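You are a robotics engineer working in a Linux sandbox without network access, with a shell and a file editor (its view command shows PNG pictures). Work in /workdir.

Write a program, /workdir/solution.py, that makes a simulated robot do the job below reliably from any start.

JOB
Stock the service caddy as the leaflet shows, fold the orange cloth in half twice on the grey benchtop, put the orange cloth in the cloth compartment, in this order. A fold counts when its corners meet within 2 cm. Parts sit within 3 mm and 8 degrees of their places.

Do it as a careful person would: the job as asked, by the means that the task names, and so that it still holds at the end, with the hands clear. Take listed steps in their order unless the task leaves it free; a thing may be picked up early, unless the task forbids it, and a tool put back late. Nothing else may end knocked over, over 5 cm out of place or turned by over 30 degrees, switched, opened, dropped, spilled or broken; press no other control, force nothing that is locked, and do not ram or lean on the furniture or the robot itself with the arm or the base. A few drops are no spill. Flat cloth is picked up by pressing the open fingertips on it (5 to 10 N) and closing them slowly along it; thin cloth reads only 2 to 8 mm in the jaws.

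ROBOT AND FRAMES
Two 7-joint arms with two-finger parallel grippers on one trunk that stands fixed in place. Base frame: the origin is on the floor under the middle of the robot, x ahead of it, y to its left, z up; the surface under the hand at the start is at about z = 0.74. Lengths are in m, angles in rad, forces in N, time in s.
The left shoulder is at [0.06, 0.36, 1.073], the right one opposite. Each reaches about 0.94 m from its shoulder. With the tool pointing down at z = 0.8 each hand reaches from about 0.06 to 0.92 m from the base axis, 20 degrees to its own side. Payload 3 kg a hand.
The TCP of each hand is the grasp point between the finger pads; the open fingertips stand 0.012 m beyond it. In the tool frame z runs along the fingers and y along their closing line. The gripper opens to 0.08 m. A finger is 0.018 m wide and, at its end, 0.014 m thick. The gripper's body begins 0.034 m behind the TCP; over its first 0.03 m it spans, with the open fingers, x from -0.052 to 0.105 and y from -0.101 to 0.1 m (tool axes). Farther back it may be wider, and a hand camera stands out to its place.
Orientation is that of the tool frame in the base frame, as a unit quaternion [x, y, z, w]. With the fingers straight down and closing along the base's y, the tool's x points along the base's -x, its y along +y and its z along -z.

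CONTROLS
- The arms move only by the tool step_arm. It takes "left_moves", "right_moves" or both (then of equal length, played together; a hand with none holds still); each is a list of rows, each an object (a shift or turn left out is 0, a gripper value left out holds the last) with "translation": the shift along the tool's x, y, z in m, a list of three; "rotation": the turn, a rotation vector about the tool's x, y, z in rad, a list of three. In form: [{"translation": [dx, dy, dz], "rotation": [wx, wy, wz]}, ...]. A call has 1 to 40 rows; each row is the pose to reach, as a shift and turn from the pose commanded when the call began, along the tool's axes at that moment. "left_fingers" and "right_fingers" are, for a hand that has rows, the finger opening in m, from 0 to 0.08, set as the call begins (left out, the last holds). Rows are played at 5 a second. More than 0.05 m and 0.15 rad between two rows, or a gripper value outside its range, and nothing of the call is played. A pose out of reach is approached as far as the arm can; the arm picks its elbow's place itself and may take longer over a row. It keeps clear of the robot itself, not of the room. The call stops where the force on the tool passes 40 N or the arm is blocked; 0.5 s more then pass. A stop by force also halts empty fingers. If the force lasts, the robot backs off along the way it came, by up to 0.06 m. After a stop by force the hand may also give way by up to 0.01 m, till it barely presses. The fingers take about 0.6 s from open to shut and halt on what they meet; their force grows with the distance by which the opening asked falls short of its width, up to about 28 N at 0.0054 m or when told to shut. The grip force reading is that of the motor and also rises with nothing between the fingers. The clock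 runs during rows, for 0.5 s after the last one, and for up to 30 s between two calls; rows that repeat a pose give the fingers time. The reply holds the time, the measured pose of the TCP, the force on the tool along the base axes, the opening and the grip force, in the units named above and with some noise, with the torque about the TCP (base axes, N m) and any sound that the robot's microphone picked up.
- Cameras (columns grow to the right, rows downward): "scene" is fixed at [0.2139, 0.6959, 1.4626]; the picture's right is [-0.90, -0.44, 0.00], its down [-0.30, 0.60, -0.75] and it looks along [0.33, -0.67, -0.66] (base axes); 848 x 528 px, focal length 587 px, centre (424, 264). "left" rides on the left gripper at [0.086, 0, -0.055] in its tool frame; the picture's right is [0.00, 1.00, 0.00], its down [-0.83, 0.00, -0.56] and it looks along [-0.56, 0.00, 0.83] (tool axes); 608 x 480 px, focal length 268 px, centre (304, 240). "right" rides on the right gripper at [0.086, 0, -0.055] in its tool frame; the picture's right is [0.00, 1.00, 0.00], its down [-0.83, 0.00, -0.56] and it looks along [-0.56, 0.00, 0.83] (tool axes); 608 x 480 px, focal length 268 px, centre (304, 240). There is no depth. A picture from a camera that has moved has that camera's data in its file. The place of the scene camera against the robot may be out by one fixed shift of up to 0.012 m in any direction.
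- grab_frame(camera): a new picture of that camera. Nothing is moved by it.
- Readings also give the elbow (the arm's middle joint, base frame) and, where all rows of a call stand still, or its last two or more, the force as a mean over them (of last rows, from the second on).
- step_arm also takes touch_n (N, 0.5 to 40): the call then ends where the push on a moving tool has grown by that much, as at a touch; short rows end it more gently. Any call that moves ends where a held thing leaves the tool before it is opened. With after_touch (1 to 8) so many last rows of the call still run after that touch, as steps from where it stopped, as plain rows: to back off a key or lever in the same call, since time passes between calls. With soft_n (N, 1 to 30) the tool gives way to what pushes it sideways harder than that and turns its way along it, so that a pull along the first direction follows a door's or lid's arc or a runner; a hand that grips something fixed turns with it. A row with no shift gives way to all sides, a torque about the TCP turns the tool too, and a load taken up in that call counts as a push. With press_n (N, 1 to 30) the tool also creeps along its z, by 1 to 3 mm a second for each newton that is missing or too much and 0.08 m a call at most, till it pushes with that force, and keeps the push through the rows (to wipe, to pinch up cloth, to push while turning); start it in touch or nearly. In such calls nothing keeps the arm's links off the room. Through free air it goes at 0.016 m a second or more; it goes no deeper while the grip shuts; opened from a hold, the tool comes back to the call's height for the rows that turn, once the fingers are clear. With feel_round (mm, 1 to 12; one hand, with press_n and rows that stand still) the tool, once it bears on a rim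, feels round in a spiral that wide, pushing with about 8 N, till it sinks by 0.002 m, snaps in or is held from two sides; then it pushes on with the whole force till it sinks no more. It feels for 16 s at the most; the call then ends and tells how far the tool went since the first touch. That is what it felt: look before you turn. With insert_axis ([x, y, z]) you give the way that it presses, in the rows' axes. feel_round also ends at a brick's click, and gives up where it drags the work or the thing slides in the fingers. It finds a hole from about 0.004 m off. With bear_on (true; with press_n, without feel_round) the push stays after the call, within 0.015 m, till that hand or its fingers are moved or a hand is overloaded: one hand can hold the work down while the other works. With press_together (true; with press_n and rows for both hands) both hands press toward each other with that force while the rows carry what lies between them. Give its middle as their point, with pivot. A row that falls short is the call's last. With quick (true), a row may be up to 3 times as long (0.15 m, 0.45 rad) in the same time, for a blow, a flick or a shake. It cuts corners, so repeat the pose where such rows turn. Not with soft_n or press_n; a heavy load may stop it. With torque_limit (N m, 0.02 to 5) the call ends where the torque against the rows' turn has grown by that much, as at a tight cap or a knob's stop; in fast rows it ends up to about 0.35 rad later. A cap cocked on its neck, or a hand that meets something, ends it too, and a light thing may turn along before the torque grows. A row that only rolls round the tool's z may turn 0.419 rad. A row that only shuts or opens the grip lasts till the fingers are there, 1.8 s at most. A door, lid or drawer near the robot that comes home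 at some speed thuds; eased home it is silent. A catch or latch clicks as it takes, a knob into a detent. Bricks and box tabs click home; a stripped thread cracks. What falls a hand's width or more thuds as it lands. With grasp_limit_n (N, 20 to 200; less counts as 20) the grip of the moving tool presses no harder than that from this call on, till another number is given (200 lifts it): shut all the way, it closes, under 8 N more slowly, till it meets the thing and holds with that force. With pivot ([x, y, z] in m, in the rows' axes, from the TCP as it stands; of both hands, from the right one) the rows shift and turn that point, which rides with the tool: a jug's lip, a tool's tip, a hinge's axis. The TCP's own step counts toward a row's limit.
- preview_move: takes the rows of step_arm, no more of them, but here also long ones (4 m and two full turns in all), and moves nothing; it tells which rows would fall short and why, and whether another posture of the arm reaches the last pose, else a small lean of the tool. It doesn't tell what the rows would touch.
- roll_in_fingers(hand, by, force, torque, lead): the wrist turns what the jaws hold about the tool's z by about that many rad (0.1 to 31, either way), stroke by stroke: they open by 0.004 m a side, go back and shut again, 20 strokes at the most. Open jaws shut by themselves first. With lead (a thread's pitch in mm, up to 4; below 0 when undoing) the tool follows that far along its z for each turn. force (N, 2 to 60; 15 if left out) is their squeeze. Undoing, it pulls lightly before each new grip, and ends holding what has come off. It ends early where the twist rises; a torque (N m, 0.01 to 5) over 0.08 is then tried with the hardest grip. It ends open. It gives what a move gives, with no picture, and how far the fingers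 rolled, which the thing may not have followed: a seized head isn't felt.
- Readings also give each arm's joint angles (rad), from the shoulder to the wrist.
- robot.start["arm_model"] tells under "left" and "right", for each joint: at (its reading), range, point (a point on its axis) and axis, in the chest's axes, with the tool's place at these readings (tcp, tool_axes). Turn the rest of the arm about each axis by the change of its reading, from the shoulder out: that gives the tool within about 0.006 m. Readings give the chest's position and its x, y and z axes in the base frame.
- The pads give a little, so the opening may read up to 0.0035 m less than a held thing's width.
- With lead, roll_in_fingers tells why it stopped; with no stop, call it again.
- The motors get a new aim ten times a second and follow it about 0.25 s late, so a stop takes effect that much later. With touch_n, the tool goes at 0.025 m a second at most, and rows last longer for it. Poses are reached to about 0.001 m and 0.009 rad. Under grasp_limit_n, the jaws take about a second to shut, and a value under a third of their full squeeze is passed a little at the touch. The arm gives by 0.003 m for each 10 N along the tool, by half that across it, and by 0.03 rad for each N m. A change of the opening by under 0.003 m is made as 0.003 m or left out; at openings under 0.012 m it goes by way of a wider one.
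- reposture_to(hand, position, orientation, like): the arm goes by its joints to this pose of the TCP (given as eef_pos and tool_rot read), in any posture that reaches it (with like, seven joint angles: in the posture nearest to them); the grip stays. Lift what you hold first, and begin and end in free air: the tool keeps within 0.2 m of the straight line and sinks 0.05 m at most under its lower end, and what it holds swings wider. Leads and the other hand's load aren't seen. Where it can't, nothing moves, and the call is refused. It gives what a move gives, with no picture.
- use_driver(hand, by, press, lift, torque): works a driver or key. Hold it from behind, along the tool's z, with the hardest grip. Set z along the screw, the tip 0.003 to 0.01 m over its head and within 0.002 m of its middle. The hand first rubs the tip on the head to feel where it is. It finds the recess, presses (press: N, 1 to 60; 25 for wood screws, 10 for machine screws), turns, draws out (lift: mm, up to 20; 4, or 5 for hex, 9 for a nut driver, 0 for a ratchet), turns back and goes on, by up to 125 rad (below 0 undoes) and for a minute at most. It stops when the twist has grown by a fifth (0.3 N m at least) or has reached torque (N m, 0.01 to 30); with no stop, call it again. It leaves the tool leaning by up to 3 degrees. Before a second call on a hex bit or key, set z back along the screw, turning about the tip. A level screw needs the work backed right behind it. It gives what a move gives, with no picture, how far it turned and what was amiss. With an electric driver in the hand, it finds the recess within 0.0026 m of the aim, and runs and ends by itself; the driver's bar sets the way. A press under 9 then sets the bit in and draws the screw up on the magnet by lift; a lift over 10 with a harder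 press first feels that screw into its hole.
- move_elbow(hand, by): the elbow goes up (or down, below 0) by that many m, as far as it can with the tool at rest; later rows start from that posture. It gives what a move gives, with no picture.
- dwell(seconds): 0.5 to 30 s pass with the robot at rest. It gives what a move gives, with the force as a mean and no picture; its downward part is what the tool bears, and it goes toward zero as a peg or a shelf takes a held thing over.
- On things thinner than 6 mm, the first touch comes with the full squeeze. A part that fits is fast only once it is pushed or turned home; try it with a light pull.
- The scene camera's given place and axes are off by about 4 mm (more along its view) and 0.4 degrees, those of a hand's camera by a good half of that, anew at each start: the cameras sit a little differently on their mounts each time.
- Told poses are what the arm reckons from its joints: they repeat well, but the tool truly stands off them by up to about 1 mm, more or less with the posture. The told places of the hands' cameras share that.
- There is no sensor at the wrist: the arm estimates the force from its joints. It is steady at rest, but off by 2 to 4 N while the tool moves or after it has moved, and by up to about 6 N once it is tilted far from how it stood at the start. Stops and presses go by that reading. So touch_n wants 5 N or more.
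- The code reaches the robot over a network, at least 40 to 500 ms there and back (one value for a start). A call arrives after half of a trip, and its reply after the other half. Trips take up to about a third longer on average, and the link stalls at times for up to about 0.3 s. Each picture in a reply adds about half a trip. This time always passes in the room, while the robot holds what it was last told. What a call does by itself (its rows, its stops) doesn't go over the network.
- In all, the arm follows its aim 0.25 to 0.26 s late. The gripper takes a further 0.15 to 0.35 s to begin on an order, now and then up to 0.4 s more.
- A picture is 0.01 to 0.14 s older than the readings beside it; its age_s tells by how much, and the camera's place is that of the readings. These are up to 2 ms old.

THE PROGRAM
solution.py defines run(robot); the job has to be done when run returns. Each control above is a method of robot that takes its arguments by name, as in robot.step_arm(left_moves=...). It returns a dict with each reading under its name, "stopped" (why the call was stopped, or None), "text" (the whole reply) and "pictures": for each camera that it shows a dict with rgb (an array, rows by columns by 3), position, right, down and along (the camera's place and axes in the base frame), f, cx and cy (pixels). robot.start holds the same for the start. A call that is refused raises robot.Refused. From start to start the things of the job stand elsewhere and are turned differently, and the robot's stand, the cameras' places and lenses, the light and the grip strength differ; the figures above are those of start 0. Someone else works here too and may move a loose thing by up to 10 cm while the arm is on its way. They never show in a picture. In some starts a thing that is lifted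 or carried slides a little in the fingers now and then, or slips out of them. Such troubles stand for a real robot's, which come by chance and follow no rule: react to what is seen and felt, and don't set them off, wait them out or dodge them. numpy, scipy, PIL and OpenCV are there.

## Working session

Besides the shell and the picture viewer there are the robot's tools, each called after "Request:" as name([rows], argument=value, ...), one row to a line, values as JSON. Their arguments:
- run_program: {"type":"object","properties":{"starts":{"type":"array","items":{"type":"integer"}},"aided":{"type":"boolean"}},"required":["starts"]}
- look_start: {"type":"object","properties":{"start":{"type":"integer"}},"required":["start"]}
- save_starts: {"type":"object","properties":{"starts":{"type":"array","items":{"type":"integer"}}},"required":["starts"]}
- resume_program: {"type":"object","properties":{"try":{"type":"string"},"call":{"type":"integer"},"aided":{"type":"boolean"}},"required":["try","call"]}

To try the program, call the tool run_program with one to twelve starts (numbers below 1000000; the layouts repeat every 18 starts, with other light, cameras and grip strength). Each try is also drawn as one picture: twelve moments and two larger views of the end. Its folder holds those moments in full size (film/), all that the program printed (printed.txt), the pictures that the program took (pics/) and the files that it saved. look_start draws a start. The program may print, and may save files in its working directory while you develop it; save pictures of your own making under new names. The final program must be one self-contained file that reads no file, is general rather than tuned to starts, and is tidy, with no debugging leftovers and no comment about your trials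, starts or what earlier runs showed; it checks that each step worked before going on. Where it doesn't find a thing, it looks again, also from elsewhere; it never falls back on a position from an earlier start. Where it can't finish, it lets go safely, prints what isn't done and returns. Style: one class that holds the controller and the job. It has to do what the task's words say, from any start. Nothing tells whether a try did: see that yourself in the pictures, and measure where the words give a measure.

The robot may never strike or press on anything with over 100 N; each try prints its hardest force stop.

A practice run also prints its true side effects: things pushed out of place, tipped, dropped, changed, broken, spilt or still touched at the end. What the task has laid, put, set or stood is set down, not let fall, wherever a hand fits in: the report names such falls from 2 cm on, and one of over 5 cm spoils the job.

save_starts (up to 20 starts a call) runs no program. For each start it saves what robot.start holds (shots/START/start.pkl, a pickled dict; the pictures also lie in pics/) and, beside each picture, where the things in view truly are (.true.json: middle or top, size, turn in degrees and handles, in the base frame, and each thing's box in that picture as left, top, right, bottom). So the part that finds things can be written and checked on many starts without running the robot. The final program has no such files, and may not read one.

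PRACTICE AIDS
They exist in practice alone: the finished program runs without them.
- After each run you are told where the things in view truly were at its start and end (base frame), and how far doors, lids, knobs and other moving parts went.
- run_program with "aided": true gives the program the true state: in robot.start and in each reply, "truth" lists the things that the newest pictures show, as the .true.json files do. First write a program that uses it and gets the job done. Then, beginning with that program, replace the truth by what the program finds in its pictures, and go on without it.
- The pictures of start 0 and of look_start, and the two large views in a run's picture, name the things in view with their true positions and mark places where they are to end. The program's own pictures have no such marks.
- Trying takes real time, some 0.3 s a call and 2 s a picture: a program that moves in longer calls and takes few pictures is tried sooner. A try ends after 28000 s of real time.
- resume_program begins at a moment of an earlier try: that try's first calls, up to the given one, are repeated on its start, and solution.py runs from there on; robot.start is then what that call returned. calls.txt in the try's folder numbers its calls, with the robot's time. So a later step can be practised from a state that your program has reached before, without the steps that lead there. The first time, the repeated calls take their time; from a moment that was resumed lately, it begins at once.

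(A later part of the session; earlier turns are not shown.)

```bash
cd /workdir; cat src/a_head.py src/z_run.py; cat dev/full.py; cat dev/build.sh; diff /tmp/src_bak_063/f_cloth.py src/f_cloth.py | head -120
```

```text
"""Stock the service caddy, fold the orange cloth twice and lay it into the cloth compartment.

A tool pose is (x, y, z, yaw, pitch, roll) in the base frame. With all angles 0 the fingers
point down and close along y, and the hand camera is on the robot's side. A positive pitch
leans the fingertips away from the camera. The place of a thing is a 4 x 4 matrix.
"""
import contextlib
import itertools
import math
import re
from types import SimpleNamespace as Bag

import cv2
import numpy as np
from scipy.ndimage import gaussian_filter1d, minimum_filter1d
from scipy.optimize import least_squares
from scipy.spatial.distance import cdist
from scipy.spatial.transform import Rotation

HANDS = ("left", "right")
OTHER = {"left": "right", "right": "left"}
SIDE = {"left": 1.0, "right": -1.0}
SHOULDER = {"left": np.array([0.06, 0.36, 1.073]), "right": np.array([0.06, -0.36, 1.073])}
UP = np.array([0.0, 0.0, 1.0])
FINGERTIP = 0.012
ELBOW_ROOM = 0.03  # the least gap between the two arms
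RIGHTING = 0.44  # the pitch at which a fallen part is taken, so that a quarter turn stands it up

BENCH_HEIGHT = 0.74
BENCH_SIZE = (0.58, 0.835)
WALL = 0.303  # from the middle of the bench
LEAFLET_WIDTH, LEAFLET_DEPTH = 0.42, 0.193
LEAFLET_FOOT, LEAFLET_TOP = (0.0, 0.003), (0.153, 0.265)  # (depth, height) of the sheet's edges
CADDY_SIZE = (0.316, 0.2, 0.024)
CADDY_FLOOR, SOCKET_RIM, SOCKET_WALL = 0.004, 0.0205, 0.0036
COMPARTMENT_MIDDLE, COMPARTMENT_SIZE = (-0.059, 0.0), 0.19
CLOTH_SIDE = 0.291
HALF = 0.144  # its width when it is folded
HEM_INSET = 0.013  # how far from its edges the cloth is pinched
PINCH = 0.04  # the opening with which the fingertips are set on it
CLOTH_PRESS = 6.5
JUT = 0.024  # how far the folded cloth is to stand over the bench's left edge, to be clamped there
CLAMP_GAP = 0.0065  # between that edge and the fingertips that clamp it
CLAMP_DEPTH = 0.024  # how deep the hanging square is clamped
# The fingertips' courses as (distance, height), some with the hand's lean as a third number.
DRAW_OUT = ((0.055, 0.36), (0.13, 0.32), (0.3, 0.17), (0.43, 0.03), (0.46, 0.006))  # from where a tip hangs
HANGING = (0.15, 0.32)  # this and the next from the bench's near edge
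COMB = ((-0.025, 0.32), (-0.025, 0.23), (0.01, 0.185), (0.05, 0.14), (0.1, 0.12))
LAY_DOUBLED = ((0, 0.18), (-0.01, 0.145), (-0.05, 0.11), (-0.1, 0.08), (-0.15, 0.05), (-0.185, 0.025),
               (-0.2, 0.008))  # from where the doubled cloth hangs
TUNE = Bag(about=True, over=0.004, pinch=0.04)
DRAG = ((-0.012, 0.03, -1.3), (-0.04, 0.075, -0.9), (-0.07, 0.1, -0.6))  # this and the next from its left edge
PEEL = ((-0.004, 0.03, -1.3), (0.016, 0.07, -0.8), (0.056, 0.12, -0.3), (0.076, 0.17, 0))
TURN_OVER = ((-0.11, 0.115, -0.1), (-0.06, 0.07, 0.1), (-0.03, 0.04, 0.2), (-0.01, 0.022, 0.3),
             (-0.01, 0.022, 0.3))  # from the place where the clamped end is to lie
STOW = ((0.26, 0.16, 0), (0.24, 0.1, 0.1), (0.15, 0.07, 0.2), (0.03, 0.055, 0.3), (-0.02, 0.04, 0.3),
        (-0.041, 0.02, 0.3), (-0.04, 0.014, 0.22))  # from the middle of the compartment

LID = 0.010  # tubes and pots have a darker lid; boxes have their label in the upper half
LABEL_FREE = 0.55  # the share of a part's picture that its label leaves to its colour at the least
# Hue (degrees), its tolerance and the least saturation, with the benchtop taken as grey.
COLOURS = {
    "red": (2, 9, 0.40), "brown": (20, 8, 0.28), "orange": (35, 12, 0.42), "yellow": (46.5, 6, 0.45),
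    "green": (138, 30, 0.22), "blue": (220, 18, 0.35), "purple": (265, 18, 0.26),
}


def solid(colour, size, bottom, top, bevel=0.0007):
    """An upright prism with blunt edges: a cylinder for one size (diameter), a box for two."""
    def ring(inset):
        if len(size) == 1:
            turn = np.linspace(0, 2 * math.pi, 24, endpoint=False)
            return np.c_[np.cos(turn), np.sin(turn)] * (size[0] / 2 - inset)
        return np.array([[1, 1], [-1, 1], [-1, -1], [1, -1]]) * (np.array(size) / 2 - inset - bevel / 2)

    levels = ((bevel, bottom), (0, bottom + bevel), (0, top - bevel), (bevel, top))
    points = np.vstack([np.c_[ring(inset), np.full(len(ring(0)), z)] for inset, z in levels])
    return Bag(colour=colour, round=len(size) == 1, size=np.resize(size, 2), ring=ring(0),
               bottom=bottom, top=top, points=points)


def part(name, socket, hold, *solids):
    """A part, its socket's place in the caddy and the height at which it is held."""
    body, key = solids[0], next(s for s in solids if s.colour != "white")
    return Bag(name=name, socket=socket, hold=hold, solids=solids, body=body, key=key, round=body.round,
               bottle=body.round and len(solids) > 1, size=body.size,
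               height=solids[-1].top, points=np.vstack([s.points for s in solids]))


# The leaflet's steps, in their order.
PARTS = (
    part("white cleaner bottle", (0.128, 0.0702), 0.050,
         solid("white", [0.028], 0, 0.0613), solid("red", [0.0156], 0.0613, 0.072)),
    part("black battery pack", (0.128, 0.0234), 0.048,
         solid("black", [0.016, 0.030], 0, 0.056), solid("white", [0.007, 0.011], 0.056, 0.0593)),
    part("green screw tube", (0.128, -0.0234), 0.046, solid("green", [0.0218], 0, 0.058)),
    part("brown oil bottle", (0.128, -0.0702), 0.043,
         solid("brown", [0.025], 0, 0.0495), solid("white", [0.0124], 0.0495, 0.060)),
    part("yellow grease pot", (0.066, 0.0702), 0.036, solid("yellow", [0.0309], 0, 0.040)),
    part("purple fuse box", (0.066, 0.0234), 0.037, solid("purple", [0.018, 0.024], 0, 0.040)),
    part("blue servo tester", (0.066, -0.0234), 0.041,
         solid("blue", [0.017, 0.032], 0, 0.046), solid("black", [0.0097], 0.046, 0.0544)),
    part("red horn box", (0.066, -0.0702), 0.037, solid("red", [0.024, 0.028], 0, 0.042)),
)

    # ------------------------------------------------------------ the job

    def put_down(self, hand):
        """Lower what the hand holds onto the free benchtop, and let go of it."""
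        low, high = self.free_top()
        pose = self.pose(hand)
        above = pose_at(np.r_[np.clip(pose[:2], low + 0.08, high - 0.12), max(pose[2], self.table + 0.17)], *pose[3:])
        self.move({hand: [np.r_[pose[:2], above[2:]], above]}, 0.02)
        self.move({hand: [np.r_[self.over(above, 0.004), above[3:]]]}, 0.005, touch_n=8)
        self.grip({hand: min(0.08, self.opening(hand) + 0.02)})
        self.held[hand] = None
        self.move({hand: [above]}, 0.02)

    def run(self):
        undone = [f"stock the {thing.name}" for thing in PARTS] + ["fold the cloth twice and put it in its compartment"]
        try:
            self.survey()
            self.scan()
            for thing in PARTS:
                self.stock(thing)
                undone.pop(0)
            self.pack_cloth()
            print("The caddy is stocked and the folded cloth lies in its compartment.")
        except Exception as reason:
            print(f"Stopped: {reason}. Not done: {'; '.join(undone)}.")
        if self.bench is not None:
            for hand in HANDS:
                if self.still_held(hand) or self.holds_cloth(hand):
                    self.put_down(hand)
            for hand in HANDS:
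                self.park(hand)


def run(robot):
    CaddyJob(robot).run()
from cl import *
QC=('folded_once','folded_twice','find_sockets','lead','pinch_poses','take_cloth','tip_plans','opening_plans','overview','unwind','holds_cloth','abreast','crosswise','hanging_spot','see_compartment')
def OC(job): return np.array(job.spy.truth['orange cloth']['own_corners'])
def rel(job):
    o=OC(job); o=o[np.argsort(o[:,2])]; return str(((o-o[0])[1:]*1000).round().astype(int).tolist()).replace(' ','')+' d%.0f/%.0f'%(1e3*cdist(o[:,:2],o[:,:2]).max(),1e3*cdist(o,o).max())
def pairs(job):
    o=OC(job); best=min((((0,1),(2,3)),((0,3),(1,2))),key=lambda ps:sum(math.dist(o[a],o[b]) for a,b in ps))
    ps=sorted(best,key=lambda p:-o[p[0],1]); out=[]
    for p in ps:
        a,b=sorted(p,key=lambda i:o[i,2]); out.append(((o[b]-o[a])*1000).round().astype(int).tolist())
    return str(out).replace(' ','')
def closeup(job,hand,c,yaws,tag):
    for yaw in yaws:
        p=next((p for p in [at_ease(hand,viewing(np.r_[c[:2],.742],d,yaw,pt)) for d,pt in ((.15,-.1),(.15,.15),(.18,.2),(.22,.2))] if job.clearance(hand,[p],.08,'cloth')>.015),None)
        if p is None or not job.follow([{hand:shifted(p,UP*.04)},{hand:p}],grips={hand:.08}): continue
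        v=job.look(hand); u,w=pixels(v,np.r_[c[:2],.742]).astype(int); job.log('CLOSE',tag,hand,yaw)
        im=np.clip(np.nan_to_num(v.rgb)*170,0,255).astype(np.uint8)[:,:,::-1].copy()
        for q in OC(job): cv2.circle(im,tuple(pixels(v,q).round().astype(int).tolist()),0,(255,0,0),-1)
        im=np.pad(im,((100,100),(100,100),(0,0)))[w+40:w+160,u+20:u+180]
        cv2.imwrite(f'cloth/{tag}{job.spy.n:04d}.jpg',cv2.resize(im[::-1,::-1],None,fx=3,fy=3,interpolation=cv2.INTER_CUBIC))
def fig(o): return 'none' if o is None else 'e%s l%s c%s'%tuple(','.join('%.0f'%(1e3*x) for x in v) for v in (o.excess,o.lack,o.crookedness))
def instrument(job):
    job.fig=fig
    def pic(hand,tag='s'):
        v=job.robot.grab_frame(camera=hand)['pictures'][hand]['rgb']; cv2.imwrite(f'cloth/{tag}{job.spy.n:04d}.jpg',v[::-1,::-1,::-1])
        T=job.spy.truth.get('orange cloth'); T and job.log('pic',job.pose(hand),T['corners'],T['own_corners'])
    job.spy.pic=pic; last={'m':None}; see=job.see_cloth
    def wrap_(name):
        m=getattr(job,name)
        def g(*a,**k):
            if name=='pat' and 'orange cloth' in job.spy.truth: job.log('#pre',rel(job).split()[-1])
            r=m(*a,**k); last['m']=(name,r or name=='pat')
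            if name=='stowed' and 'orange cloth' in job.spy.truth:
                T=job.spy.truth['orange cloth']; c=carry(np.linalg.inv(job.caddy),np.array(T['corners']))[:,:2]-COMPARTMENT_MIDDLE
                ring=job.outline(job.cloth_views,.012); job.log('#STOWED',r,rel(job),fig(None if ring is None else oblong_of(ring,HALF)),'out %.0f'%(1e3*(np.abs(c).max()-.095))); job.log('corners',c.round(3).tolist())
                mid=carry(job.caddy,np.r_[COMPARTMENT_MIDDLE,0])
                for yaw,pt in ((math.pi/2,.45),(.5,.35)):
                    v=job.view_from('right',[at_ease('right',viewing(mid,d,yaw,pt)) for d in (.24,.28,.33)]); job.log('OBLIQUE',yaw,v is not None)
            return r
        setattr(job,name,g)
    for n in ('open_cloth','fold_again','stow','stowed','pat'): wrap_(n)
    def see2(*a,**k):
        ring=see(*a,**k)
        if last['m'] and last['m'][1] and job.T and ring is not None:
            n=last['m'][0]
            if n=='open_cloth' and last['m'][1]=='first fold': job.log('#F1',pairs(job),fig(oblong_of(ring,CLOTH_SIDE))); os.rename(f'cloth/{job.spy.n:04d}.png',f'cloth/a{job.spy.n:04d}.png')
            if n=='pat' or n=='fold_again' and oblong_of(ring,HALF) is None: job.log('#F2',rel(job),fig(oblong_of(ring,HALF))); os.rename(f'cloth/{job.spy.n:04d}.png',f'cloth/b{job.spy.n:04d}.png')
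        last['m']=None
        return ring
    job.see_cloth=see2
def start_no(): return int(re.findall(r'start(\d+)',os.getcwd())[0])
def full(robot,cap,repeat=False,**tune):
    pass
    job=make(robot,quiet=QC); watch(job); instrument(job); job.spy.cap=cap
    def go():
        job.survey(); job.scan()
        for t in PARTS: job.stock(t)
        job.log('STOCKED',tune)
        job.pack_cloth()
        while repeat: job.pack_cloth()
    guard(job,go)
def again(robot,run,cap=1e9,**tune):
    pass
    job=restore(robot,run,QC); instrument(job); job.spy.cap=job.spy.t+cap; job.log('STOCKED'); guard(job,job.pack_cloth)
def whole(robot,cap):
    job=make(robot,quiet=QC+('smoothed',)); watch(job); instrument(job); job.spy.cap=cap
    pack=job.pack_cloth
    def g(): job.log('STOCKED'); pack()
    job.pack_cloth=g
    guard(job,job.run)
#!/bin/bash
cat /workdir/src/*.py > /workdir/dev/job.py
grep -v '^ *self\.log(' /workdir/dev/job.py > /workdir/dev/final.py
114c114
<     def pinch(self, poses):
---
>     def pinch(self, poses, opening):
118c118
<         taken = self.follow([self.aloof(poses), lifted(poses, 0.03)], grips={hand: PINCH for hand in poses})
---
>         taken = self.follow([self.aloof(poses), lifted(poses, 0.03)], grips={hand: opening for hand in poses})
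120c120
<             taken = taken and (self.gather(hand, pose, PINCH) or self.gather(hand, pose, PINCH + 0.014))
---
>             taken = taken and (self.gather(hand, pose, opening) or self.gather(hand, pose, PINCH + 0.014))
202c202
<                 return plan if self.pinch(poses) else None
---
>                 return plan if self.pinch(poses, TUNE.pinch if plan.kind == 'middle' else PINCH) else None
312c312
<         """Lift the cloth by its middle, comb its halves together and lay them down by the bench's left edge."""
---
>         """Lift the cloth by its middle and lay it down toward the robot, along the bench's left edge."""
314,316c314,317
<         middle = high[1] + JUT - CLOTH_SIDE / 2
<         if not (self.hang(HANDS, bulk, np.array([low[0] + COMB_DOUBLED[0][0], middle]), COMB_DOUBLED[0][1], slack=0.01)
<                 and self.lead(self.abreast(middle, CLOTH_SIDE - 2 * HEM_INSET - 0.004, COMB_DOUBLED), 0.02)):
---
>         middle, depth = high[1] + JUT - CLOTH_SIDE / 2, min(0.3, high[0] - low[0] - 0.035)
>         course = np.add(LAY_DOUBLED, (depth, 0))
>         if not (self.hang(HANDS, bulk, np.array([low[0] + depth, middle]), course[0, 1], slack=0.01)
>                 and self.lead(self.abreast(middle, CLOTH_SIDE - 2 * HEM_INSET - 0.004, course), 0.02)):
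321,324c322,323
<     def crosswise(self, start, way, course):
<         """Poses for the left hand's fingertips from a spot this way through a course of (distance, height, roll)."""
<         return [{"left": backed(pose_at(np.r_[start + distance * way, self.table + height], heading(square_to(way)), 0, roll),
<                                 FINGERTIP)} for distance, height, roll in course]
---
>     def crosswise(self, start, way, course, about=False):
>         """Poses for the left hand's fingertips from a spot this way through a course of (distance, height, roll).
326c325,331
<     def clamp(self, corners, share=0.5):
---
>         Its camera is on the robot's side, unless the hand is turned about.
>         """
>         yaw, sign = heading(square_to(way)) - math.pi * about, -1 if about else 1
>         return [{"left": backed(pose_at(np.r_[start + distance * way, self.table + height], yaw, 0, sign * roll), FINGERTIP)}
>                 for distance, height, roll in course]
> 
>     def clamp(self, corners, share, about=False):
338c343
<         approach = self.crosswise(edge, way, ((-0.1, 0.22, -0.8), (-0.065, 0.032, level), (-0.045, 0, level)))
---
>         approach = self.crosswise(edge, way, ((-0.1, 0.22, -0.8), (-0.065, 0.032, level), (-0.045, 0, level)), about)
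342c347
<                 if not self.follow(self.crosswise(edge, way, [(-gap, 0, level)] * 2), 0.01, touch_n=12):
---
>                 if not self.follow(self.crosswise(edge, way, [(-gap, 0, level)] * 2, about), 0.01, touch_n=12):
359c364
<         hold = self.clamp(corners, 0.58)
---
>         hold = self.clamp(corners, 0.42)
381c386
<         target = near + math.dist(hold.end, corners[1]) * square_to(way) - self.clamped_length(view) * way
---
>         target = far - math.dist(hold.end, corners[0]) * square_to(way) - (self.clamped_length(view) - TUNE.over) * way
393c398
<         if not self.lead(self.crosswise(hold.edge, hold.way, PEEL) + [{"left": top}] * 2, 0.02):
---
>         if not self.lead(self.crosswise(hold.edge, hold.way, PEEL, TUNE.about) + [{"left": top}] * 2, 0.02):
412c417
<         hold = self.clamp(corners)
---
>         hold = self.clamp(corners, 0.5, TUNE.about)
448,449c453,454
<         rough = roughness(self.cloth_views[0], oblong.corners, self.table + 0.003, np.array([0.037, 0.012, 0.012, 0.012]))
<         faults = np.abs(np.r_[oblong.excess[::2] / 0.007, oblong.lack[2] / 0.009, oblong.slant / 0.0065, rough / 0.065])
---
>         rough = roughness(self.cloth_views[0], oblong.corners, self.table + 0.003, np.array([0.012, 0.012, 0.037, 0.012]))
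>         faults = np.abs(np.r_[oblong.excess[::2] / 0.007, oblong.lack[3] / 0.009, oblong.slant / 0.0065, rough / 0.065])
469,470c474,475
<         ring = self.smoothed(self.see_compartment, 1)
<         if self.folded_twice(ring, 1, lenience) is None:
---
>         ring = self.smoothed(self.see_compartment, 2 - TUNE.about)
>         if self.folded_twice(ring, 2 - TUNE.about, lenience) is None:
482c487
<             ring = self.smoothed(self.see_cloth, 2) if done[-1] == "second fold" else self.see_cloth()
---
>             ring = self.smoothed(self.see_cloth, 3) if done[-1] == "second fold" else self.see_cloth()
487c492
<             square = self.folded_twice(ring, 2, lenience, 0.014) if done[-1] == "second fold" else None
---
>             square = self.folded_twice(ring, 3, lenience, 0.014) if done[-1] == "second fold" else None
```

```bash
cd /workdir; cat src/d_ctrl.py; cat dev/harness.py; cat dev/cs.py
```

```text
class CaddyJob:
    """The controller of the two arms and the job that it does."""

    def __init__(self, robot):
        self.robot = robot
        self.reading = robot.start
        self.mount = {hand: np.eye(4) for hand in HANDS}
        self.grey = {}
        self.table = BENCH_HEIGHT
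        self.bench = self.caddy = self.leaflet = None
        self.places, self.last_seen, self.refuted, self.barred = {}, {}, [], []
        self.mishap = False
        self.stocked = set()
        self.held = {hand: None for hand in HANDS}
        self.heap, self.cloth_views = np.zeros((0, 3)), []
        self.chance = np.random.default_rng(0)

    # ------------------------------------------------------------ moving

    def tool(self, hand):
        turn = Rotation.from_quat(self.reading[hand + "_tool_rot"]).as_rotvec()
        return place(self.reading[hand + "_eef_pos"], turn)

    def pose(self, hand):
        return tool_pose(hand, self.tool(hand))

    def opening(self, hand):
        return self.reading[hand + "_grip_width"]

    def rows(self, hand, poses):
        back = np.linalg.inv(self.tool(hand))
        steps = [back @ tool_place(pose) for pose in poses]
        return [{"translation": m[:3, 3].tolist(), "rotation": Rotation.from_matrix(m[:3, :3]).as_rotvec().tolist()}
                for m in steps]

    def tracks(self, ways, step):
        """For each hand, poses no more than a step apart that lead through its list."""
        tracks = {hand: [self.pose(hand)] for hand in ways}
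        for goals in zip(*ways.values()):
            count = max(steps_between(tracks[hand][-1], goal, step) for hand, goal in zip(ways, goals))
            for hand, goal in zip(ways, goals):
                tracks[hand] += list(np.linspace(tracks[hand][-1], goal, count + 1)[1:])
        return {hand: track[1:] for hand, track in tracks.items()}

    def move(self, ways, step=0.04, grips=None, **options):
        """Take each hand through its list of poses, together. False if something stopped them."""
        options.update({hand + "_fingers": float(width) for hand, width in (grips or {}).items()})
        tracks, setbacks = self.tracks(ways, step), 0
        while any(tracks.values()):
            count = 20 if any(abs(t[:40][-1][3] - t[0][3]) > 2.6 for t in tracks.values()) else 40
            moves = {hand + "_moves": self.rows(hand, track[:count]) for hand, track in tracks.items()}
            self.reading = self.robot.step_arm(**moves, **options)
            short = re.search(r"out of reach.*?row (\d+)", self.reading["text"])
            if self.reading["stopped"] or short and setbacks == 3:
                return False
            if short:
                setbacks += 1
                for hand in tracks:
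                    self.raise_elbow(hand)
                tracks = self.tracks({hand: track[int(short[1]):] or track[-1:] for hand, track in tracks.items()}, step)
            else:
                tracks = {hand: track[count:] for hand, track in tracks.items()}
                if any(t and np.linalg.norm((t[0] - self.pose(hand))[:3]) > 0.048 for hand, t in tracks.items()):
                    return False
        return True

    def raise_elbow(self, hand):
        with contextlib.suppress(self.robot.Refused):
            self.reading = self.robot.move_elbow(hand=hand, by=0.2)

    def grip(self, widths, rows=5, **options):
        options.update({hand + "_fingers": float(width) for hand, width in widths.items()})
        self.reading = self.robot.step_arm(**{hand + "_moves": [{}] * rows for hand in widths}, **options)

    def near(self, hand, pose, tolerance=0.004):
        gap = np.linalg.inv(self.tool(hand)) @ tool_place(pose)
        return np.linalg.norm(gap[:3, 3]) < tolerance and Rotation.from_matrix(gap[:3, :3]).magnitude() < 10 * tolerance

    def room(self, points, target=None):
        """How far each point is from the leaflet, the wall and the parts other than a target."""
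        gaps = [leaflet_distance(self.leaflet, points), WALL - carry(np.linalg.inv(self.bench), points)[:, 0]]
        if target is not None:
            gaps.append(caddy_distance(self.caddy, points))
        for thing in PARTS:
            if thing.name in self.places and thing is not target:
                gaps += [solid_distance(shape, self.places[thing.name], points) for shape in thing.solids]
        return np.min(gaps, axis=0)

    def clearance(self, hand, poses, opening, target=None, lenient=False):
        """The least gap between the arm and the room over these poses; -1 if one is out of reach."""
        tips = np.vstack(fingers(opening, np.vstack([PAD, KNUCKLE])))
        if self.held[hand] is not None:
            tips = np.vstack([tips, carry(self.held[hand].matrix, self.held[hand].thing.points[::3])])
        points, radii, lowest = [], [], np.inf
        for pose in poses:
            reached, balls = arm_shape(hand, pose)
            if not reached and not lenient:
                return -1.0
            matrix = tool_place(pose)
            body = carry(matrix, HAND_BODY)
            points += [carry(matrix, tips), body, balls[:, :3]]
            radii += [np.zeros(len(tips) + len(body)), balls[:, 3]]
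            lowest = min(lowest, body[:, 2].min(), (balls[:, 2] - balls[:, 3]).min())
        return min((self.room(np.vstack(points), target) - np.concatenate(radii)).min(), lowest - self.table)

    def routes(self, hand, start, goal):
        """Lists of poses to pass between two poses, the plainest first."""
        def raised(pose, z):
            return shifted(pose, UP * max(0.0, z - pose[2]))

        def drawn_back(pose, x):
            return shifted(pose, [min(0.0, x - pose[0]), 0, 0])

        cruise = self.table + 0.095 + (self.held[hand].thing.hold if self.held[hand] else 0.005)
        for z in (cruise, cruise + 0.06):
            a, b = raised(start, z), raised(goal, z)
            yield from ([a, b], [a, np.r_[a[:3], b[3:]], b], [a, np.r_[b[:3], a[3:]], b])
            for x in self.leaflet[0, 3] - np.array([0.0, 0.06, 0.12]):
                yield [a, drawn_back(a, x), drawn_back(b, x), b]
            middle = np.array([self.leaflet[0, 3] - 0.14, SIDE[hand] * 0.06, z])
            yield [a, np.r_[middle, a[3:]], np.r_[middle, a[3], 0, 0], np.r_[middle, b[3], 0, 0], np.r_[middle, b[3:]], b]
        yield [raised(start, self.table + 0.35), raised(goal, self.table + 0.35)]

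    def travel(self, hand, goal, opening=None):
        """Go to a pose in free air, round the leaflet and over everything else."""
        start, width = self.pose(hand), max(self.opening(hand), opening or 0)
        wanted = min(0.015, self.clearance(hand, [start, goal], width, lenient=True) - 0.001)
        best, best_route = -np.inf, None
        for route in self.routes(hand, start, goal):
            corners = [start] + route + [goal]
            poses = np.vstack([np.linspace(a, b, steps_between(a, b, 0.02, 0.2) + 1)[1:]
                               for a, b in zip(corners, corners[1:])])
            gap = self.clearance(hand, poses, width, lenient=True)
            merit = min(0.0, gap - wanted) - 0.002 * sum(not arm_shape(hand, pose)[0] for pose in poses)
            if merit > best and gap > min(wanted, 0.003) - 0.002:
                best, best_route = merit, route
            if best == 0:
                break
        if best_route is None:
            return False
        arrived = self.move({hand: best_route + [goal]}, grips=None if opening is None else {hand: opening})
        if arrived and not self.near(hand, goal) and self.near(hand, goal, 0.03):
            self.move({hand: [goal, goal]})
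        return self.near(hand, goal, 0.008)

    def parking(self, hand):
        return pose_at((0.38, 0.47 if hand == "left" else self.bench[1, 3] - 0.42, self.table + 0.26))

    def park(self, hand):
        if not self.near(hand, self.parking(hand), 0.03):
            self.travel(hand, self.parking(hand))

    # ------------------------------------------------------------ looking

    def look(self, hand):
        """A picture from a hand, with the benchtop's colour as 1 and the hand itself blanked."""
        shot = self.robot.grab_frame(camera=hand)["pictures"][hand]
        told = place(shot["position"])
        told[:3, :3] = Rotation.from_matrix(np.c_[shot["right"], shot["down"], shot["along"]]).as_matrix()
        view = Bag(hand=hand, told=told, camera=told @ self.mount[hand], maps={},
                   focal=np.array([shot["f"], shot["cx"] - 0.5, shot["cy"] - 0.5]),
                   rgb=cv2.GaussianBlur(shot["rgb"].astype(np.float32), (0, 0), 0.6))
        own = [points for shape in (PAD, np.vstack([PAD[PAD[:, 2] < 0], KNUCKLE]))
               for points in fingers(self.opening(hand), shape)]
        view = without(view, [carry(self.tool(hand), points) for points in own])
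        view.rgb[425:] = np.nan
        if self.bench is None:
            spots = block((0.42, -0.24, self.table), (0.55, 0.16, self.table), 0.01)
        else:
            spots = carry(self.bench, block((-0.27, -0.16, 0), (0.27, 0.4, 0), 0.01))
            spots = spots[leaflet_distance(self.leaflet, spots) > 0.02]
        tones = sample(view.rgb, pixels(view, spots))
        tones = tones[np.isfinite(tones[:, 0])]
        tones = tones[np.ptp(tones, axis=1) < 0.3 * tones.max(1, initial=0)]
        if hand in self.grey:
            relative = tones / self.grey[hand]
            tones = tones[(np.ptp(relative, axis=1) < 0.12 * relative.max(1, initial=0)) & (relative[:, 1] > 0.5)]
        if len(tones) > 40:
            self.grey[hand] = np.median(tones, axis=0)
        view.rgb /= self.grey.get(hand, np.nanmedian(view.rgb[::8, ::8], axis=(0, 1)))
        return view

    def find_caddy(self, view, around, span, turn):
        """The caddy's place within a span and turn of the given one, and the share of its rims met."""
        points, directions = socket_outline()
        rims, holes = [(points + inset * np.cross(UP, directions))[::3] for inset in (0.0018, 0.009)]

        def light_on_dark(v):
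            light = np.nan_to_num(v.rgb.mean(2), nan=1.0)
            floor = cv2.morphologyEx(light, cv2.MORPH_OPEN, np.ones((11, 11)))
            return cv2.GaussianBlur((light - floor) * ramp(floor, 0.8, 0.55), (0, 0), 1.0) + 0 * v.rgb[..., 0]

        origins = around[:3, 3] + block((-span, -span, 0), (span, span, 0), 0.003)
        yaws = heading(around[:2, 0]) + np.linspace(-turn, turn, 2 * round(turn / 0.05) + 1)
        rough, = sweep([view], light_on_dark, rims, holes, origins, yaws)
        return refine([view], rough, socket_outline, (0.005, 0.005, 0.005, 0, 0, 0.03), (4, 3, 2), True)

    def find_leaflet(self, views):
        points, directions = leaflet_outline()
        normal = unit(np.array([-LEAFLET_TOP[1], 0, LEAFLET_TOP[0]]))
        inside, outside = [(points + inset * np.cross(normal, directions))[::2] for inset in (0.005, -0.007)]

        def paper(v):
            warmth = np.clip(6 * np.log((v.rgb[..., 0] + 0.1) / (v.rgb[..., 2] + 0.1)), -0.2, 0.4)
            light = v.rgb[..., 1].clip(0, 1.6)
            return cv2.GaussianBlur(0.2 + warmth * ramp(light, 0.5, 0.9) + 0.4 * light, (0, 0), 1.0)

        origins = lattice(np.arange(0.48, 0.9, 0.006), np.arange(-0.32, 0.15, 0.006), [self.table])
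        guesses = sweep(views, paper, inside, outside, origins, np.arange(-0.12, 0.13, 0.03), 4)
        views = [Bag(**{**vars(view), "rgb": np.dstack([paper(view)] * 3)}) for view in views]
        return max((refine(views, guess, leaflet_outline, (0.01, 0.01, 0, 0, 0, 0.03), (9, 5, 3, 2), True)
                    for guess in guesses), key=lambda fit: fit[1])

    def find_bench(self, views):
        points, directions = bench_outline()
        inward = np.cross(UP, directions)
        expected = np.r_[carry(self.caddy, [0.0875, 0.278, 0])[:2], self.table]

        def coolness(v):
            return 4 * np.log((v.rgb[..., 2] + 0.1) / (v.rgb[..., 0] + 0.1)) + v.rgb[..., 1]

        origins = expected + block((-0.1, -0.1, 0), (0.1, 0.1, 0), 0.004)
        rough, = sweep(views, coolness, points + 0.004 * inward, points - 0.004 * inward, origins,
                       [heading(self.caddy[:2, 0])])
        return refine(views, rough, bench_outline, (0.005, 0.005, 0, 0, 0, 0.01), (4, 2), True)

    def calibrate(self, hand, views, with_caddy):
        """Find how the camera sits on its mount, and with it the caddy, from views of the sockets."""
        mount, caddy, points = self.mount[hand], self.caddy, socket_outline()[0][::6]
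        spread = np.r_[0.002, 0.002, 0.003, [0.002] * 3, np.array([0.005, 0.005, 0.001, 0.02]) * (with_caddy or 1e-3)]
        seen = [pixels(view, carry(self.find_caddy(view, caddy, 0.024, 0)[0], points)) for view in views]

        def arrange(state, view):
            return (view.told @ mount @ place(state[:3], state[3:6]),
                    place(state[6:9]) @ caddy @ place((0, 0, 0), state[9]))

        def misses(scaled):
            setups = [arrange(scaled * spread, view) for view in views]
            return np.r_[np.ravel([project(camera, view.focal, carry(matrix, points)) - spots
                                   for (camera, matrix), view, spots in zip(setups, views, seen)]), scaled]

        start = least_squares(misses, np.zeros(len(spread)), loss="soft_l1").x * spread
        state, share = fit_edges(views, arrange, socket_outline, spread, (4, 3, 2, 2), True, start)
        if share > 0.55:
            self.mount[hand] = mount @ place(state[:3], state[3:6])
            self.caddy = arrange(state, views[0])[1]
            self.table = self.bench[2, 3] = self.leaflet[2, 3] = self.caddy[2, 3]
        return share

    def survey(self):
        """Find the caddy, the leaflet and the bench, and calibrate both hand cameras."""
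        self.move({hand: [np.r_[self.pose(hand)[:2], 1.1, self.pose(hand)[3:]]] for hand in HANDS})
        for aside in (0, -0.07, 0.06):
            views = []
            for x, pitch in ((0.44, -0.3), (0.5, 0.4), (0.58, -0.15)):
                self.move({hand: [pose_at((x, SIDE[hand] * 0.26 - 0.08 + aside, 1.1), 0, pitch)] for hand in HANDS})
                views += [self.look(hand) for hand in HANDS]
            self.caddy, caddy_share = self.find_caddy(views[-1], place((0.53, -0.42, self.table)), 0.2, 0.15)
            leaflet, leaflet_share = self.find_leaflet(views)
            bench, bench_share = self.find_bench(views)
            if min(caddy_share, leaflet_share, bench_share) > 0.4:
                break
        else:
            raise RuntimeError("the caddy, the leaflet or the bench cannot be made out")
        self.leaflet, self.bench, self.caddy[2, 3] = leaflet, bench, self.table
        self.park("left")
        sockets = carry(self.caddy, [0.097, 0, SOCKET_RIM])
        for hand, stands in (("right", ((0.2, 0, -0.35), (0.2, 0, 0.25), (0.19, 1.57, 0.1), (0.19, 2.3, -0.3))),
                             ("left", ((0.3, -1.1, 0.5), (0.24, -1.1, 0.5)))):
            views = []
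            for distance, yaw, pitch in stands:
                poses = [viewing(sockets, distance + more, yaw, pitch) for more in np.arange(0, 0.3, 0.02)]
                pose = next((p for p in poses if self.clearance(hand, [p], 0.08) > 0.02), None)
                if pose is not None and self.travel(hand, pose):
                    views.append(self.look(hand))
            if self.calibrate(hand, views, hand == "right") <= 0.55 and hand == "right":
                raise RuntimeError("the sockets cannot be measured")
            if hand == "right":
                self.park(hand)
"""dev harness: logs calls, truth comparisons, and saves views"""
import sys, time, pickle, traceback, os, functools
import numpy as np
import job as J
from job import *
np.set_printoptions(precision=4, suppress=True, linewidth=200)
class Spy:
    def __init__(s, robot, log): s.r = robot; s.start = robot.start; s.Refused = robot.Refused; s.truth = {}; s.log = log; s.n = 0; s.t = 0; s.cap = 1e9; s.take(robot.start)
    def take(s, r):
        for t in r.get('truth') or []: s.truth[t['name']] = t
        s.t = r.get('t', s.t)
    def __getattr__(s, name):
        def f(**kw):
            if s.t > s.cap: raise TimeoutError('cap')
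            r = getattr(s.r, name)(**kw); s.take(r); s.n += 1
            if name == 'reposture_to': s.log('  . reposture', r['stopped'])
            if name == 'step_arm':
                hs = [h for h in HANDS if h + '_moves' in kw]
                extra = {k: (round(v, 4) if isinstance(v, float) else v) for k, v in kw.items() if 'moves' not in k}
                s.log(f"  . {len(kw[hs[0] + '_moves'])}r", *[f"{h[0]}{r[h + '_eef_pos']} w{r[h + '_grip_width']} F{r[h + '_force']}" + (f" M{r[h + '_ft_torque']} Z{(1e3 * Rotation.from_quat(r[h + '_tool_rot']).as_matrix()[2, :2]).round()}" if 'press_n' in kw or 'touch_n' in kw else '') for h in hs], *(['oc', s.truth['orange cloth']['own_corners']] if 'press_n' in kw and 'orange cloth' in s.truth else []), extra or '', ('STOP ' + r['stopped'].split('): ')[-1].replace('the force on the tool ', '')[:44]) if r['stopped'] else '', [f'{k[:30]}:{str(v)[:90]}' for k, v in r.items() if 'sound' in k or 'heard' in k or 'short' in k or 'out of reach' in k] or '')
            return r
        return f
def short(v):
    if isinstance(v, np.ndarray):
        if v.shape == (4, 4): return f"[{v[:3, 3]} yaw {np.degrees(heading(v[:2, 0])):.1f} tilt {np.degrees(np.arccos(np.clip(v[2, 2], -1, 1))):.1f}]"
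        return str(v.round(4).tolist()) if v.size <= 16 else f'arr{v.shape}'
    if isinstance(v, Bag):
        if hasattr(v, 'name'): return v.name.split()[0]
        if hasattr(v, 'rgb'): return 'view'
        return '{' + ' '.join(f'{k}={short(x)}' for k, x in vars(v).items()) + '}'
    if isinstance(v, (tuple, list)): return '(' + ', '.join(short(x) for x in v[:8]) + ')'
    if isinstance(v, dict): return '{' + ', '.join(f'{k}:{short(x)}' for k, x in v.items()) + '}'
    if isinstance(v, (float, np.floating)): return f'{v:.4f}'
    return 'fn' if callable(v) else str(v)
QUIET = set('tracks tool pose opening rows move grip near room clearance parking park look in_sight standing bench_spots hover grasps still_held setting socket run cloth_spots colour_fit guesses locate travel let_go routes doubt note hold_point onward_grasps view_from approach free_top over upward edge_distance cloth_distance on_support pinch_options aloof passable follow outline gather'.split())
def make(robot, quiet=()):
    f = open('log.txt', 'w'); t0 = time.time()
    def log(*a): print(f'{spy.n:4d} {spy.t:6.1f}', *[short(x) if isinstance(x, Bag) else x for x in a], file=f, flush=True)
    spy = Spy(robot, log); job = J.CaddyJob(spy); job.log = log; job.spy = spy
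    def wrapm(name):
        m = getattr(job, name)
        def g(*a, **k):
            if name in ('stock', 'pick', 'insert', 'set_aside', 'scan'): log('>>', name, *[short(x) for x in a])
            c = time.process_time(); r = m(*a, **k); c = time.process_time() - c
            x = ''
            th = a[0] if a and isinstance(a[0], Bag) and hasattr(a[0], 'name') else None
            if name == 'measure_held' and job.held[a[0]]:
                h = job.held[a[0]]; M = job.tool(a[0]) @ h.matrix; T = spy.truth.get(h.thing.name)
                x = f"inhand {h.matrix[:3, 3]} lean {h.matrix[0, 2]:.3f}" + (f" ERR {1000 * (carry(M, UP * h.thing.height / 2) - T['centre']).round(4)} ttilt {T['tilt']}" if T else '')
            if name in ('measure', 'inspect') and th.name in job.places:
                m_ = job.places[th.name]; T = spy.truth.get(th.name); x = short(m_) + (f" axis {m_[:3, 2].round(2)}" if lies(m_) else '')
                if T: x += f" ERR {1000 * (carry(m_, UP * th.height / 2) - T['centre']).round(4)} " + (f"ttilt {T['tilt']}" if lies(m_) or T['tilt'] > 3 else '' if th.round else f"{wrap(np.degrees(heading(m_[:2, 0])) + 90 - T['yaw'], 0, 180):.1f}")
            if name == 'seated' and th.name in spy.truth:
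                T = spy.truth[th.name]; x = f"TRUE off {1000 * (T['centre'] - carry(job.socket(th, job.caddy), UP * th.height / 2)).round(4)} yaw {T['yaw']} tilt {T['tilt']}"
            if name == 'calibrate': x = f"{1000 * job.mount[a[0]][:3, 3]} {1000 * Rotation.from_matrix(job.mount[a[0]][:3, :3]).as_rotvec()} caddy {short(job.caddy)}"
            if name == 'scan': x = {n.split()[0]: (('L' if lies(m_) else '') + str(round(1000 * np.linalg.norm(carry(m_, UP * .027)[:2] - spy.truth[n]['centre'][:2]))) if n in spy.truth else ('L' if lies(m_) else '') + str(m_[:2, 3].round(3))) for n, m_ in job.places.items() if n not in job.stocked}
            if name in ('pinch','hang','trail','release','fold_back','stow','fold_again','smooth_corners') and 'orange cloth' in spy.truth: x = 'OC ' + str(spy.truth['orange cloth']['own_corners'])
            log(name, *[short(v) for v in a if not (isinstance(v, Bag) and hasattr(v, 'rgb'))], '->', short(r), x, f'cpu {c:.1f}' if c > 1 else '')
            return r
        setattr(job, name, g)
    for name, v in vars(J.CaddyJob).items():
        if callable(v) and not name.startswith('_') and name not in QUIET and name not in quiet: wrapm(name)
    for fn in ('refine',):
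        orig = getattr(J, fn)
        def g(*a, orig=orig, **k):
            r = orig(*a, **k); os.environ.get('V') and log('    refine', short(r)); return r
        setattr(J, fn, g)
    look = job.look
    def lk(hand):
        v = look(hand)
        os.makedirs('views', exist_ok=True)
        st = {k: x for k, x in vars(job).items() if not callable(x) and k not in ("robot", "spy", "views", "cloth_views")}
        st['reading'] = {k: x for k, x in job.reading.items() if k not in ('pictures', 'text')}
        pickle.dump((Bag(**{**vars(v), 'rgb': v.rgb.astype(np.float16)}), st, dict(spy.truth)), open(f'views/{spy.n:04d}.pkl', 'wb'))
        return v
    job.look = lk
    return job
def guard(job, fn):
    t = time.time()
    try: fn(); print('OK', round(time.time() - t))
    except Exception as e:
        job.log(traceback.format_exc()); print('EXC', repr(e)[:200])
def load(path):
    v, st, truth = pickle.load(open(path, 'rb')); v.rgb = v.rgb.astype(np.float32); v.maps = {}
    job = J.CaddyJob(Bag(start=None)); vars(job).update(st)
    for h in job.held.values():
        if h is not None: h.thing = next(p for p in PARTS if p.name == h.thing.name)
    return v, job, truth
"""cs.py glob: one line per run of the cloth rounds"""
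import sys,glob,re
for run in sorted(sum([glob.glob('/workdir/runs/'+g) for g in sys.argv[1:]],[])):
    ev=[];on=False
    for l in open(run+'/log.txt'):
        w=l.split()
        if w[2:3]==['STOCKED']: on=True; ev.append('t'+w[1][:-2])
        if 'Error' in l and 'cap' not in l and 'raise' not in l: ev.append(l.strip()[:80])
        if not on or len(w)<3: continue
        if w[2]=='TRUE': ev.append(f'|{w[0]}:{w[-2][1:] if w[-2][0]=="0" else w[-2]}')
        elif w[2]=='PLAN':
            k=re.search(r'kind=(\w+)',l).group(1)
            ev.append(k[0].upper()+('v' if 'neat=False' in l else ''))
        elif w[2]=='keep_hold' and w[4]!='None': ev.append('KEEP')
        elif "press_n" in l and "fingers': 0.0}" in l:
            x=1e4*float(re.search(r' w(\S+)',l).group(1))
            if x<10 or x>45 or 'STOP' in l: ev.append('w%.0f'%x+('!' if 'STOP' in l else ''))
        elif 'held thing left' in l: ev.append('SLIP')
        elif 'out of reach' in l: ev.append('SHORT')
        elif 'STOP' in l and 'changed by' not in l: ev.append('STOP')
        elif w[2] in('pinch','hang','trail','stow','fold_again','fold_once','lay_out','hand_over') and '-> False' in l: ev.append('no'+w[2])
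        elif w[2]=='trailing':
            ev.append('tr:'+('None' if w[3]=='None' else ','.join('%.0f'%(1e3*float(x)) if q=='True' else 'x' for q,x in re.findall(r'square=(\w+).*?lack=([\d.]+)',l))+'/%.0f'%(1e3*float(re.search(r'width=([\d.]+)',l).group(1)))))
        elif w[2]=='#bench': pass
        elif w[2].startswith('#'): ev.append(' '.join(w[2:]).replace('True','+').replace('False','-'))
        if w[0].isdigit(): last=w[1]
    print(run.split('_')[-1][5:]+':',' '.join(ev),'T'+last[:-2] if on else '')
```

```bash
cd /workdir; cat dev/cl.py | head -80; cat dev/pick.py; grep -n "PLAN\|#F1\|#F2\|STOWED" runs/063_start74/log.txt | cut -c1-110 | head -30; sed -n 1,240p src/b_geom.py | grep -n "^def "; grep -n "^def " src/c_see.py
```

```text
"""cloth dev helpers"""
import sys,glob,os,re; sys.path.insert(0,'/workdir/dev')
from draw import *
def restore(robot, run, quiet=()):
    s=re.findall(r'start(\d+)',os.getcwd())[0]
    job=make(robot,quiet=tuple(quiet)+('free_top','over','reaching','edge_distance','cloth_distance'))
    _,old,_=load(sorted(glob.glob(f'/workdir/runs/{run}_start{s}/views/*.pkl'))[-1])
    for k in 'mount grey table bench caddy leaflet places stocked'.split(): setattr(job,k,getattr(old,k))
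    watch(job); return job
def ortho(job,views,T=None,ring=None,label=''):
    low,high=job.free_top(); pit=.0016
    xs=np.arange(low[0]+.44,low[0]-.06,-pit); ys=np.arange(high[1]+.05,low[1]-.05,-pit)[:420]
    sp=lattice(xs,ys,[job.table+.002]).reshape(len(xs),len(ys),3)
    a=np.array([sample(v.rgb,pixels(v,sp)) for v in views])
    k=0 if T is None or T['centre'][1]>(low[1]+high[1])/2 or len(a)==1 else 1
    im=np.where(np.isnan(a[k]),a[(k+1)%len(a)],a[k]); im=np.clip(np.nan_to_num(im)*150,0,255).astype(np.uint8)[:,:,::-1].copy()
    px=lambda p:(int(round((ys[0]-p[1])/pit)),int(round((xs[0]-p[0])/pit)))
    if ring is not None:
        for p in ring[::3]: cv2.circle(im,px(p),0,(255,0,0),-1)
    if T:
        for i,p in enumerate(T['own_corners']): cv2.circle(im,px(p),3,[(0,255,0),(255,255,0),(255,0,255),(255,255,255)][i],-1 if p[2]<.7425 else 1)
        label+=' open %.2f'%T['lies_open']
    cv2.putText(im,label,(3,12),0,.4,(0,255,255),1)
    return cv2.resize(im,(400,300),interpolation=cv2.INTER_AREA)
def watch(job):
    see=job.see_cloth; os.makedirs('cloth',exist_ok=True)
    def g(*a,**k):
        ring=see(*a,**k); T=job.spy.truth.get('orange cloth'); job.T=T
        cv2.imwrite(f'cloth/{job.spy.n:04d}.png',ortho(job,job.cloth_views,T,ring,os.path.basename(os.getcwd())+f' {job.spy.n}'))
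        pickle.dump((ring,T),open(f'cloth/{job.spy.n:04d}.pkl','wb'))
        if T: job.log('TRUE',T['own_corners'],T['lies_open'],T['top_z'])
        return ring
    job.see_cloth=g
if __name__=='__main__':
    rows=[[cv2.imread(p) for p in sorted(glob.glob(r+'/cloth/*.png'))] for g in sys.argv[3:] for r in sorted(glob.glob('/workdir/runs/'+g))]
    n=int(sys.argv[1]); sc=float(sys.argv[2]); out=[]
    for r in rows:
        out+=r+[np.zeros((300,400,3),np.uint8)]*(-len(r)%n)
    grid([cv2.resize(i,None,fx=sc,fy=sc,interpolation=cv2.INTER_AREA) for i in out],n,'/tmp/a.png')
"""pick.py cols width run:first-last ... : sheet of cloth pictures"""
import sys; sys.path.insert(0,'/workdir/dev')
from draw import *
import glob
ims=[]; W=int(sys.argv[2])
for a in sys.argv[3:]:
    r,*o=a.split(':'); lo,hi=map(int,o[0].split('-')) if o and o[0] else (0,9999); tags=o[1] if len(o)>1 else None
    for d in sorted(glob.glob('/workdir/runs/'+r)):
        for p in sorted(glob.glob(d+'/cloth/*.png')+glob.glob(d+'/cloth/*.jpg'),key=lambda p:p[-8:-4]):
            t=p.split('/')[-1][0]; t='0' if t.isdigit() else t
            if lo<=int(p[-8:-4])<=hi and (t in tags if tags else p.endswith('png')):
                i=cv2.resize(cv2.imread(p),(W,W*3//4),interpolation=cv2.INTER_AREA)
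                if p.endswith('jpg'): cv2.putText(i,d[-7:].split('t')[-1]+' '+p[-9:-4],(3,12),0,.4,(0,255,255),1)
                ims.append(i)
grid(ims,int(sys.argv[1]),'/tmp/a.png')
257: 163  362.8 PLAN {kind=tip holds=(([0.4821, -0.0827], -2.8729)) hands=(right)}
277: 175  397.7 PLAN {kind=pair holds=(([0.4348, -0.1323], 1.7144), ([0.4184, 0.208], -2.0892)) hands=(right, 
300: 190  445.0 PLAN {kind=pair holds=(([0.487, 0.1712], -1.8649), ([0.3322, -0.002], -0.0437)) hands=(left, r
323: 205  489.7 PLAN {kind=hem hem={left={index=322 square=True tip=[0.3189, 0.1483] lack=0.0040} right={index
346: 220  531.4 PLAN {kind=hem hem={left={index=370 square=True tip=[0.2766, 0.1647] lack=0.0013} right={index
369: 235  573.8 PLAN {kind=middle hem={left={index=431 square=True tip=[0.272, 0.1369] lack=0.0062} right={ind
390: 249  621.1 #F1 [[3,-9,15],[0,6,0]] e-0,3,3,-14 l2,16,7,2 c2,3,1,3
429: 276  692.0 #F2 [[0,-6,0],[4,6,13],[5,-2,15]] d13/18 e5,-1,1,-2 l2,5,2,2 c1,1,1,1
470: 304  778.3 #STOWED True [[-4,0,0],[10,2,12],[9,5,18]] d14/23 e2,-0,-3,4 l4,4,2,2 c3,1,1,1 out -16
5:def unit(v):
9:def wrap(angle, around=0.0, period=2 * math.pi):
13:def heading(v):
17:def place(origin, turn=(0, 0, 0)):
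25:def carry(matrix, points):
29:def tool_place(pose):
35:def tool_pose(hand, matrix):
42:def pose_at(point, yaw=0.0, pitch=0.0, roll=0.0):
46:def shifted(pose, by):
50:def lifted(poses, by):
54:def backed(pose, distance):
58:def viewing(point, distance, yaw=0.0, pitch=-0.3):
65:def steps_between(a, b, step, turn=0.13):
69:def subdivided(course, count):
73:def lattice(*axes):
77:def block(low, high, pitch):
81:def along_ring(ring, pitch, shortest=0.0):
93:def rectangle(size, z=0.0):
97:def lies(matrix):
101:def end_for_end(thing, matrix):
105:def postures(thing, fallen, step):
114:def squared(thing, in_hand):
124:def solid_distance(shape, matrix, points):
134:def caddy_distance(matrix, points):
142:def leaflet_distance(matrix, points):
166:def fingers(opening, shape):
171:def hand_balls(hand, pose):
175:def gap_between(balls, others):
179:def arms_gap(poses):
183:def leaned(pose, turn):
190:def at_ease(hand, pose):
201:def kept_apart(poses):
213:def arm_shape(hand, pose):
5:def project(camera, focal, points):
10:def pixels(view, points):
14:def ground(view, spots, z):
21:def sample(image, spots):
29:def mean_seen(values, least=0.4):
36:def cover(view, points, margin=2):
45:def without(view, bodies):
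53:def ramp(values, low, high):
57:def likeness(view, colour):
77:def silhouette(view, matrix, shape, pitch):
84:def depth_inside(view, matrix, shape, points):
90:def sees_top(thing, view, matrix):
94:def part_outline(thing, view, matrix):
105:def telling(thing, matrix):
110:def part_probes(thing, view, matrix):
127:def part_scores(thing, view, matrix, shifts):
140:def top_sign(thing, view, matrix):
159:def socket_outline(*_):
165:def leaflet_outline(*_):
170:def bench_outline(*_):
177:def fit_edges(views, arrange, outline, spread, reaches, bright_inside=False, start=0.0):
229:def refine(views, matrix, outline, spread, reaches, bright_inside=False, axes=None):
248:def distinct(scored, count, apart):
257:def sweep(views, feature, inside, outside, origins, yaws, count=1):
273:def traced(mask, origin, pitch):
285:def cross(a, b):
289:def square_to(way):
294:def signed_area(ring):
298:def stretch_of(ring, first, last):
302:def line_through(points):
310:def meeting(line, other):
315:def tip_hold(ring, index, inset=0.023):
321:def tips_of(ring):
328:def corner_of(ring, way):
340:def tip_pairs(ring, way):
354:def near_hem(ring):
363:def hem_holds(hem, inset):
369:def middle_holds(ring, hem, length):
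384:def oblong_of(ring, length):
406:def roughness(view, corners, z, margins):
```

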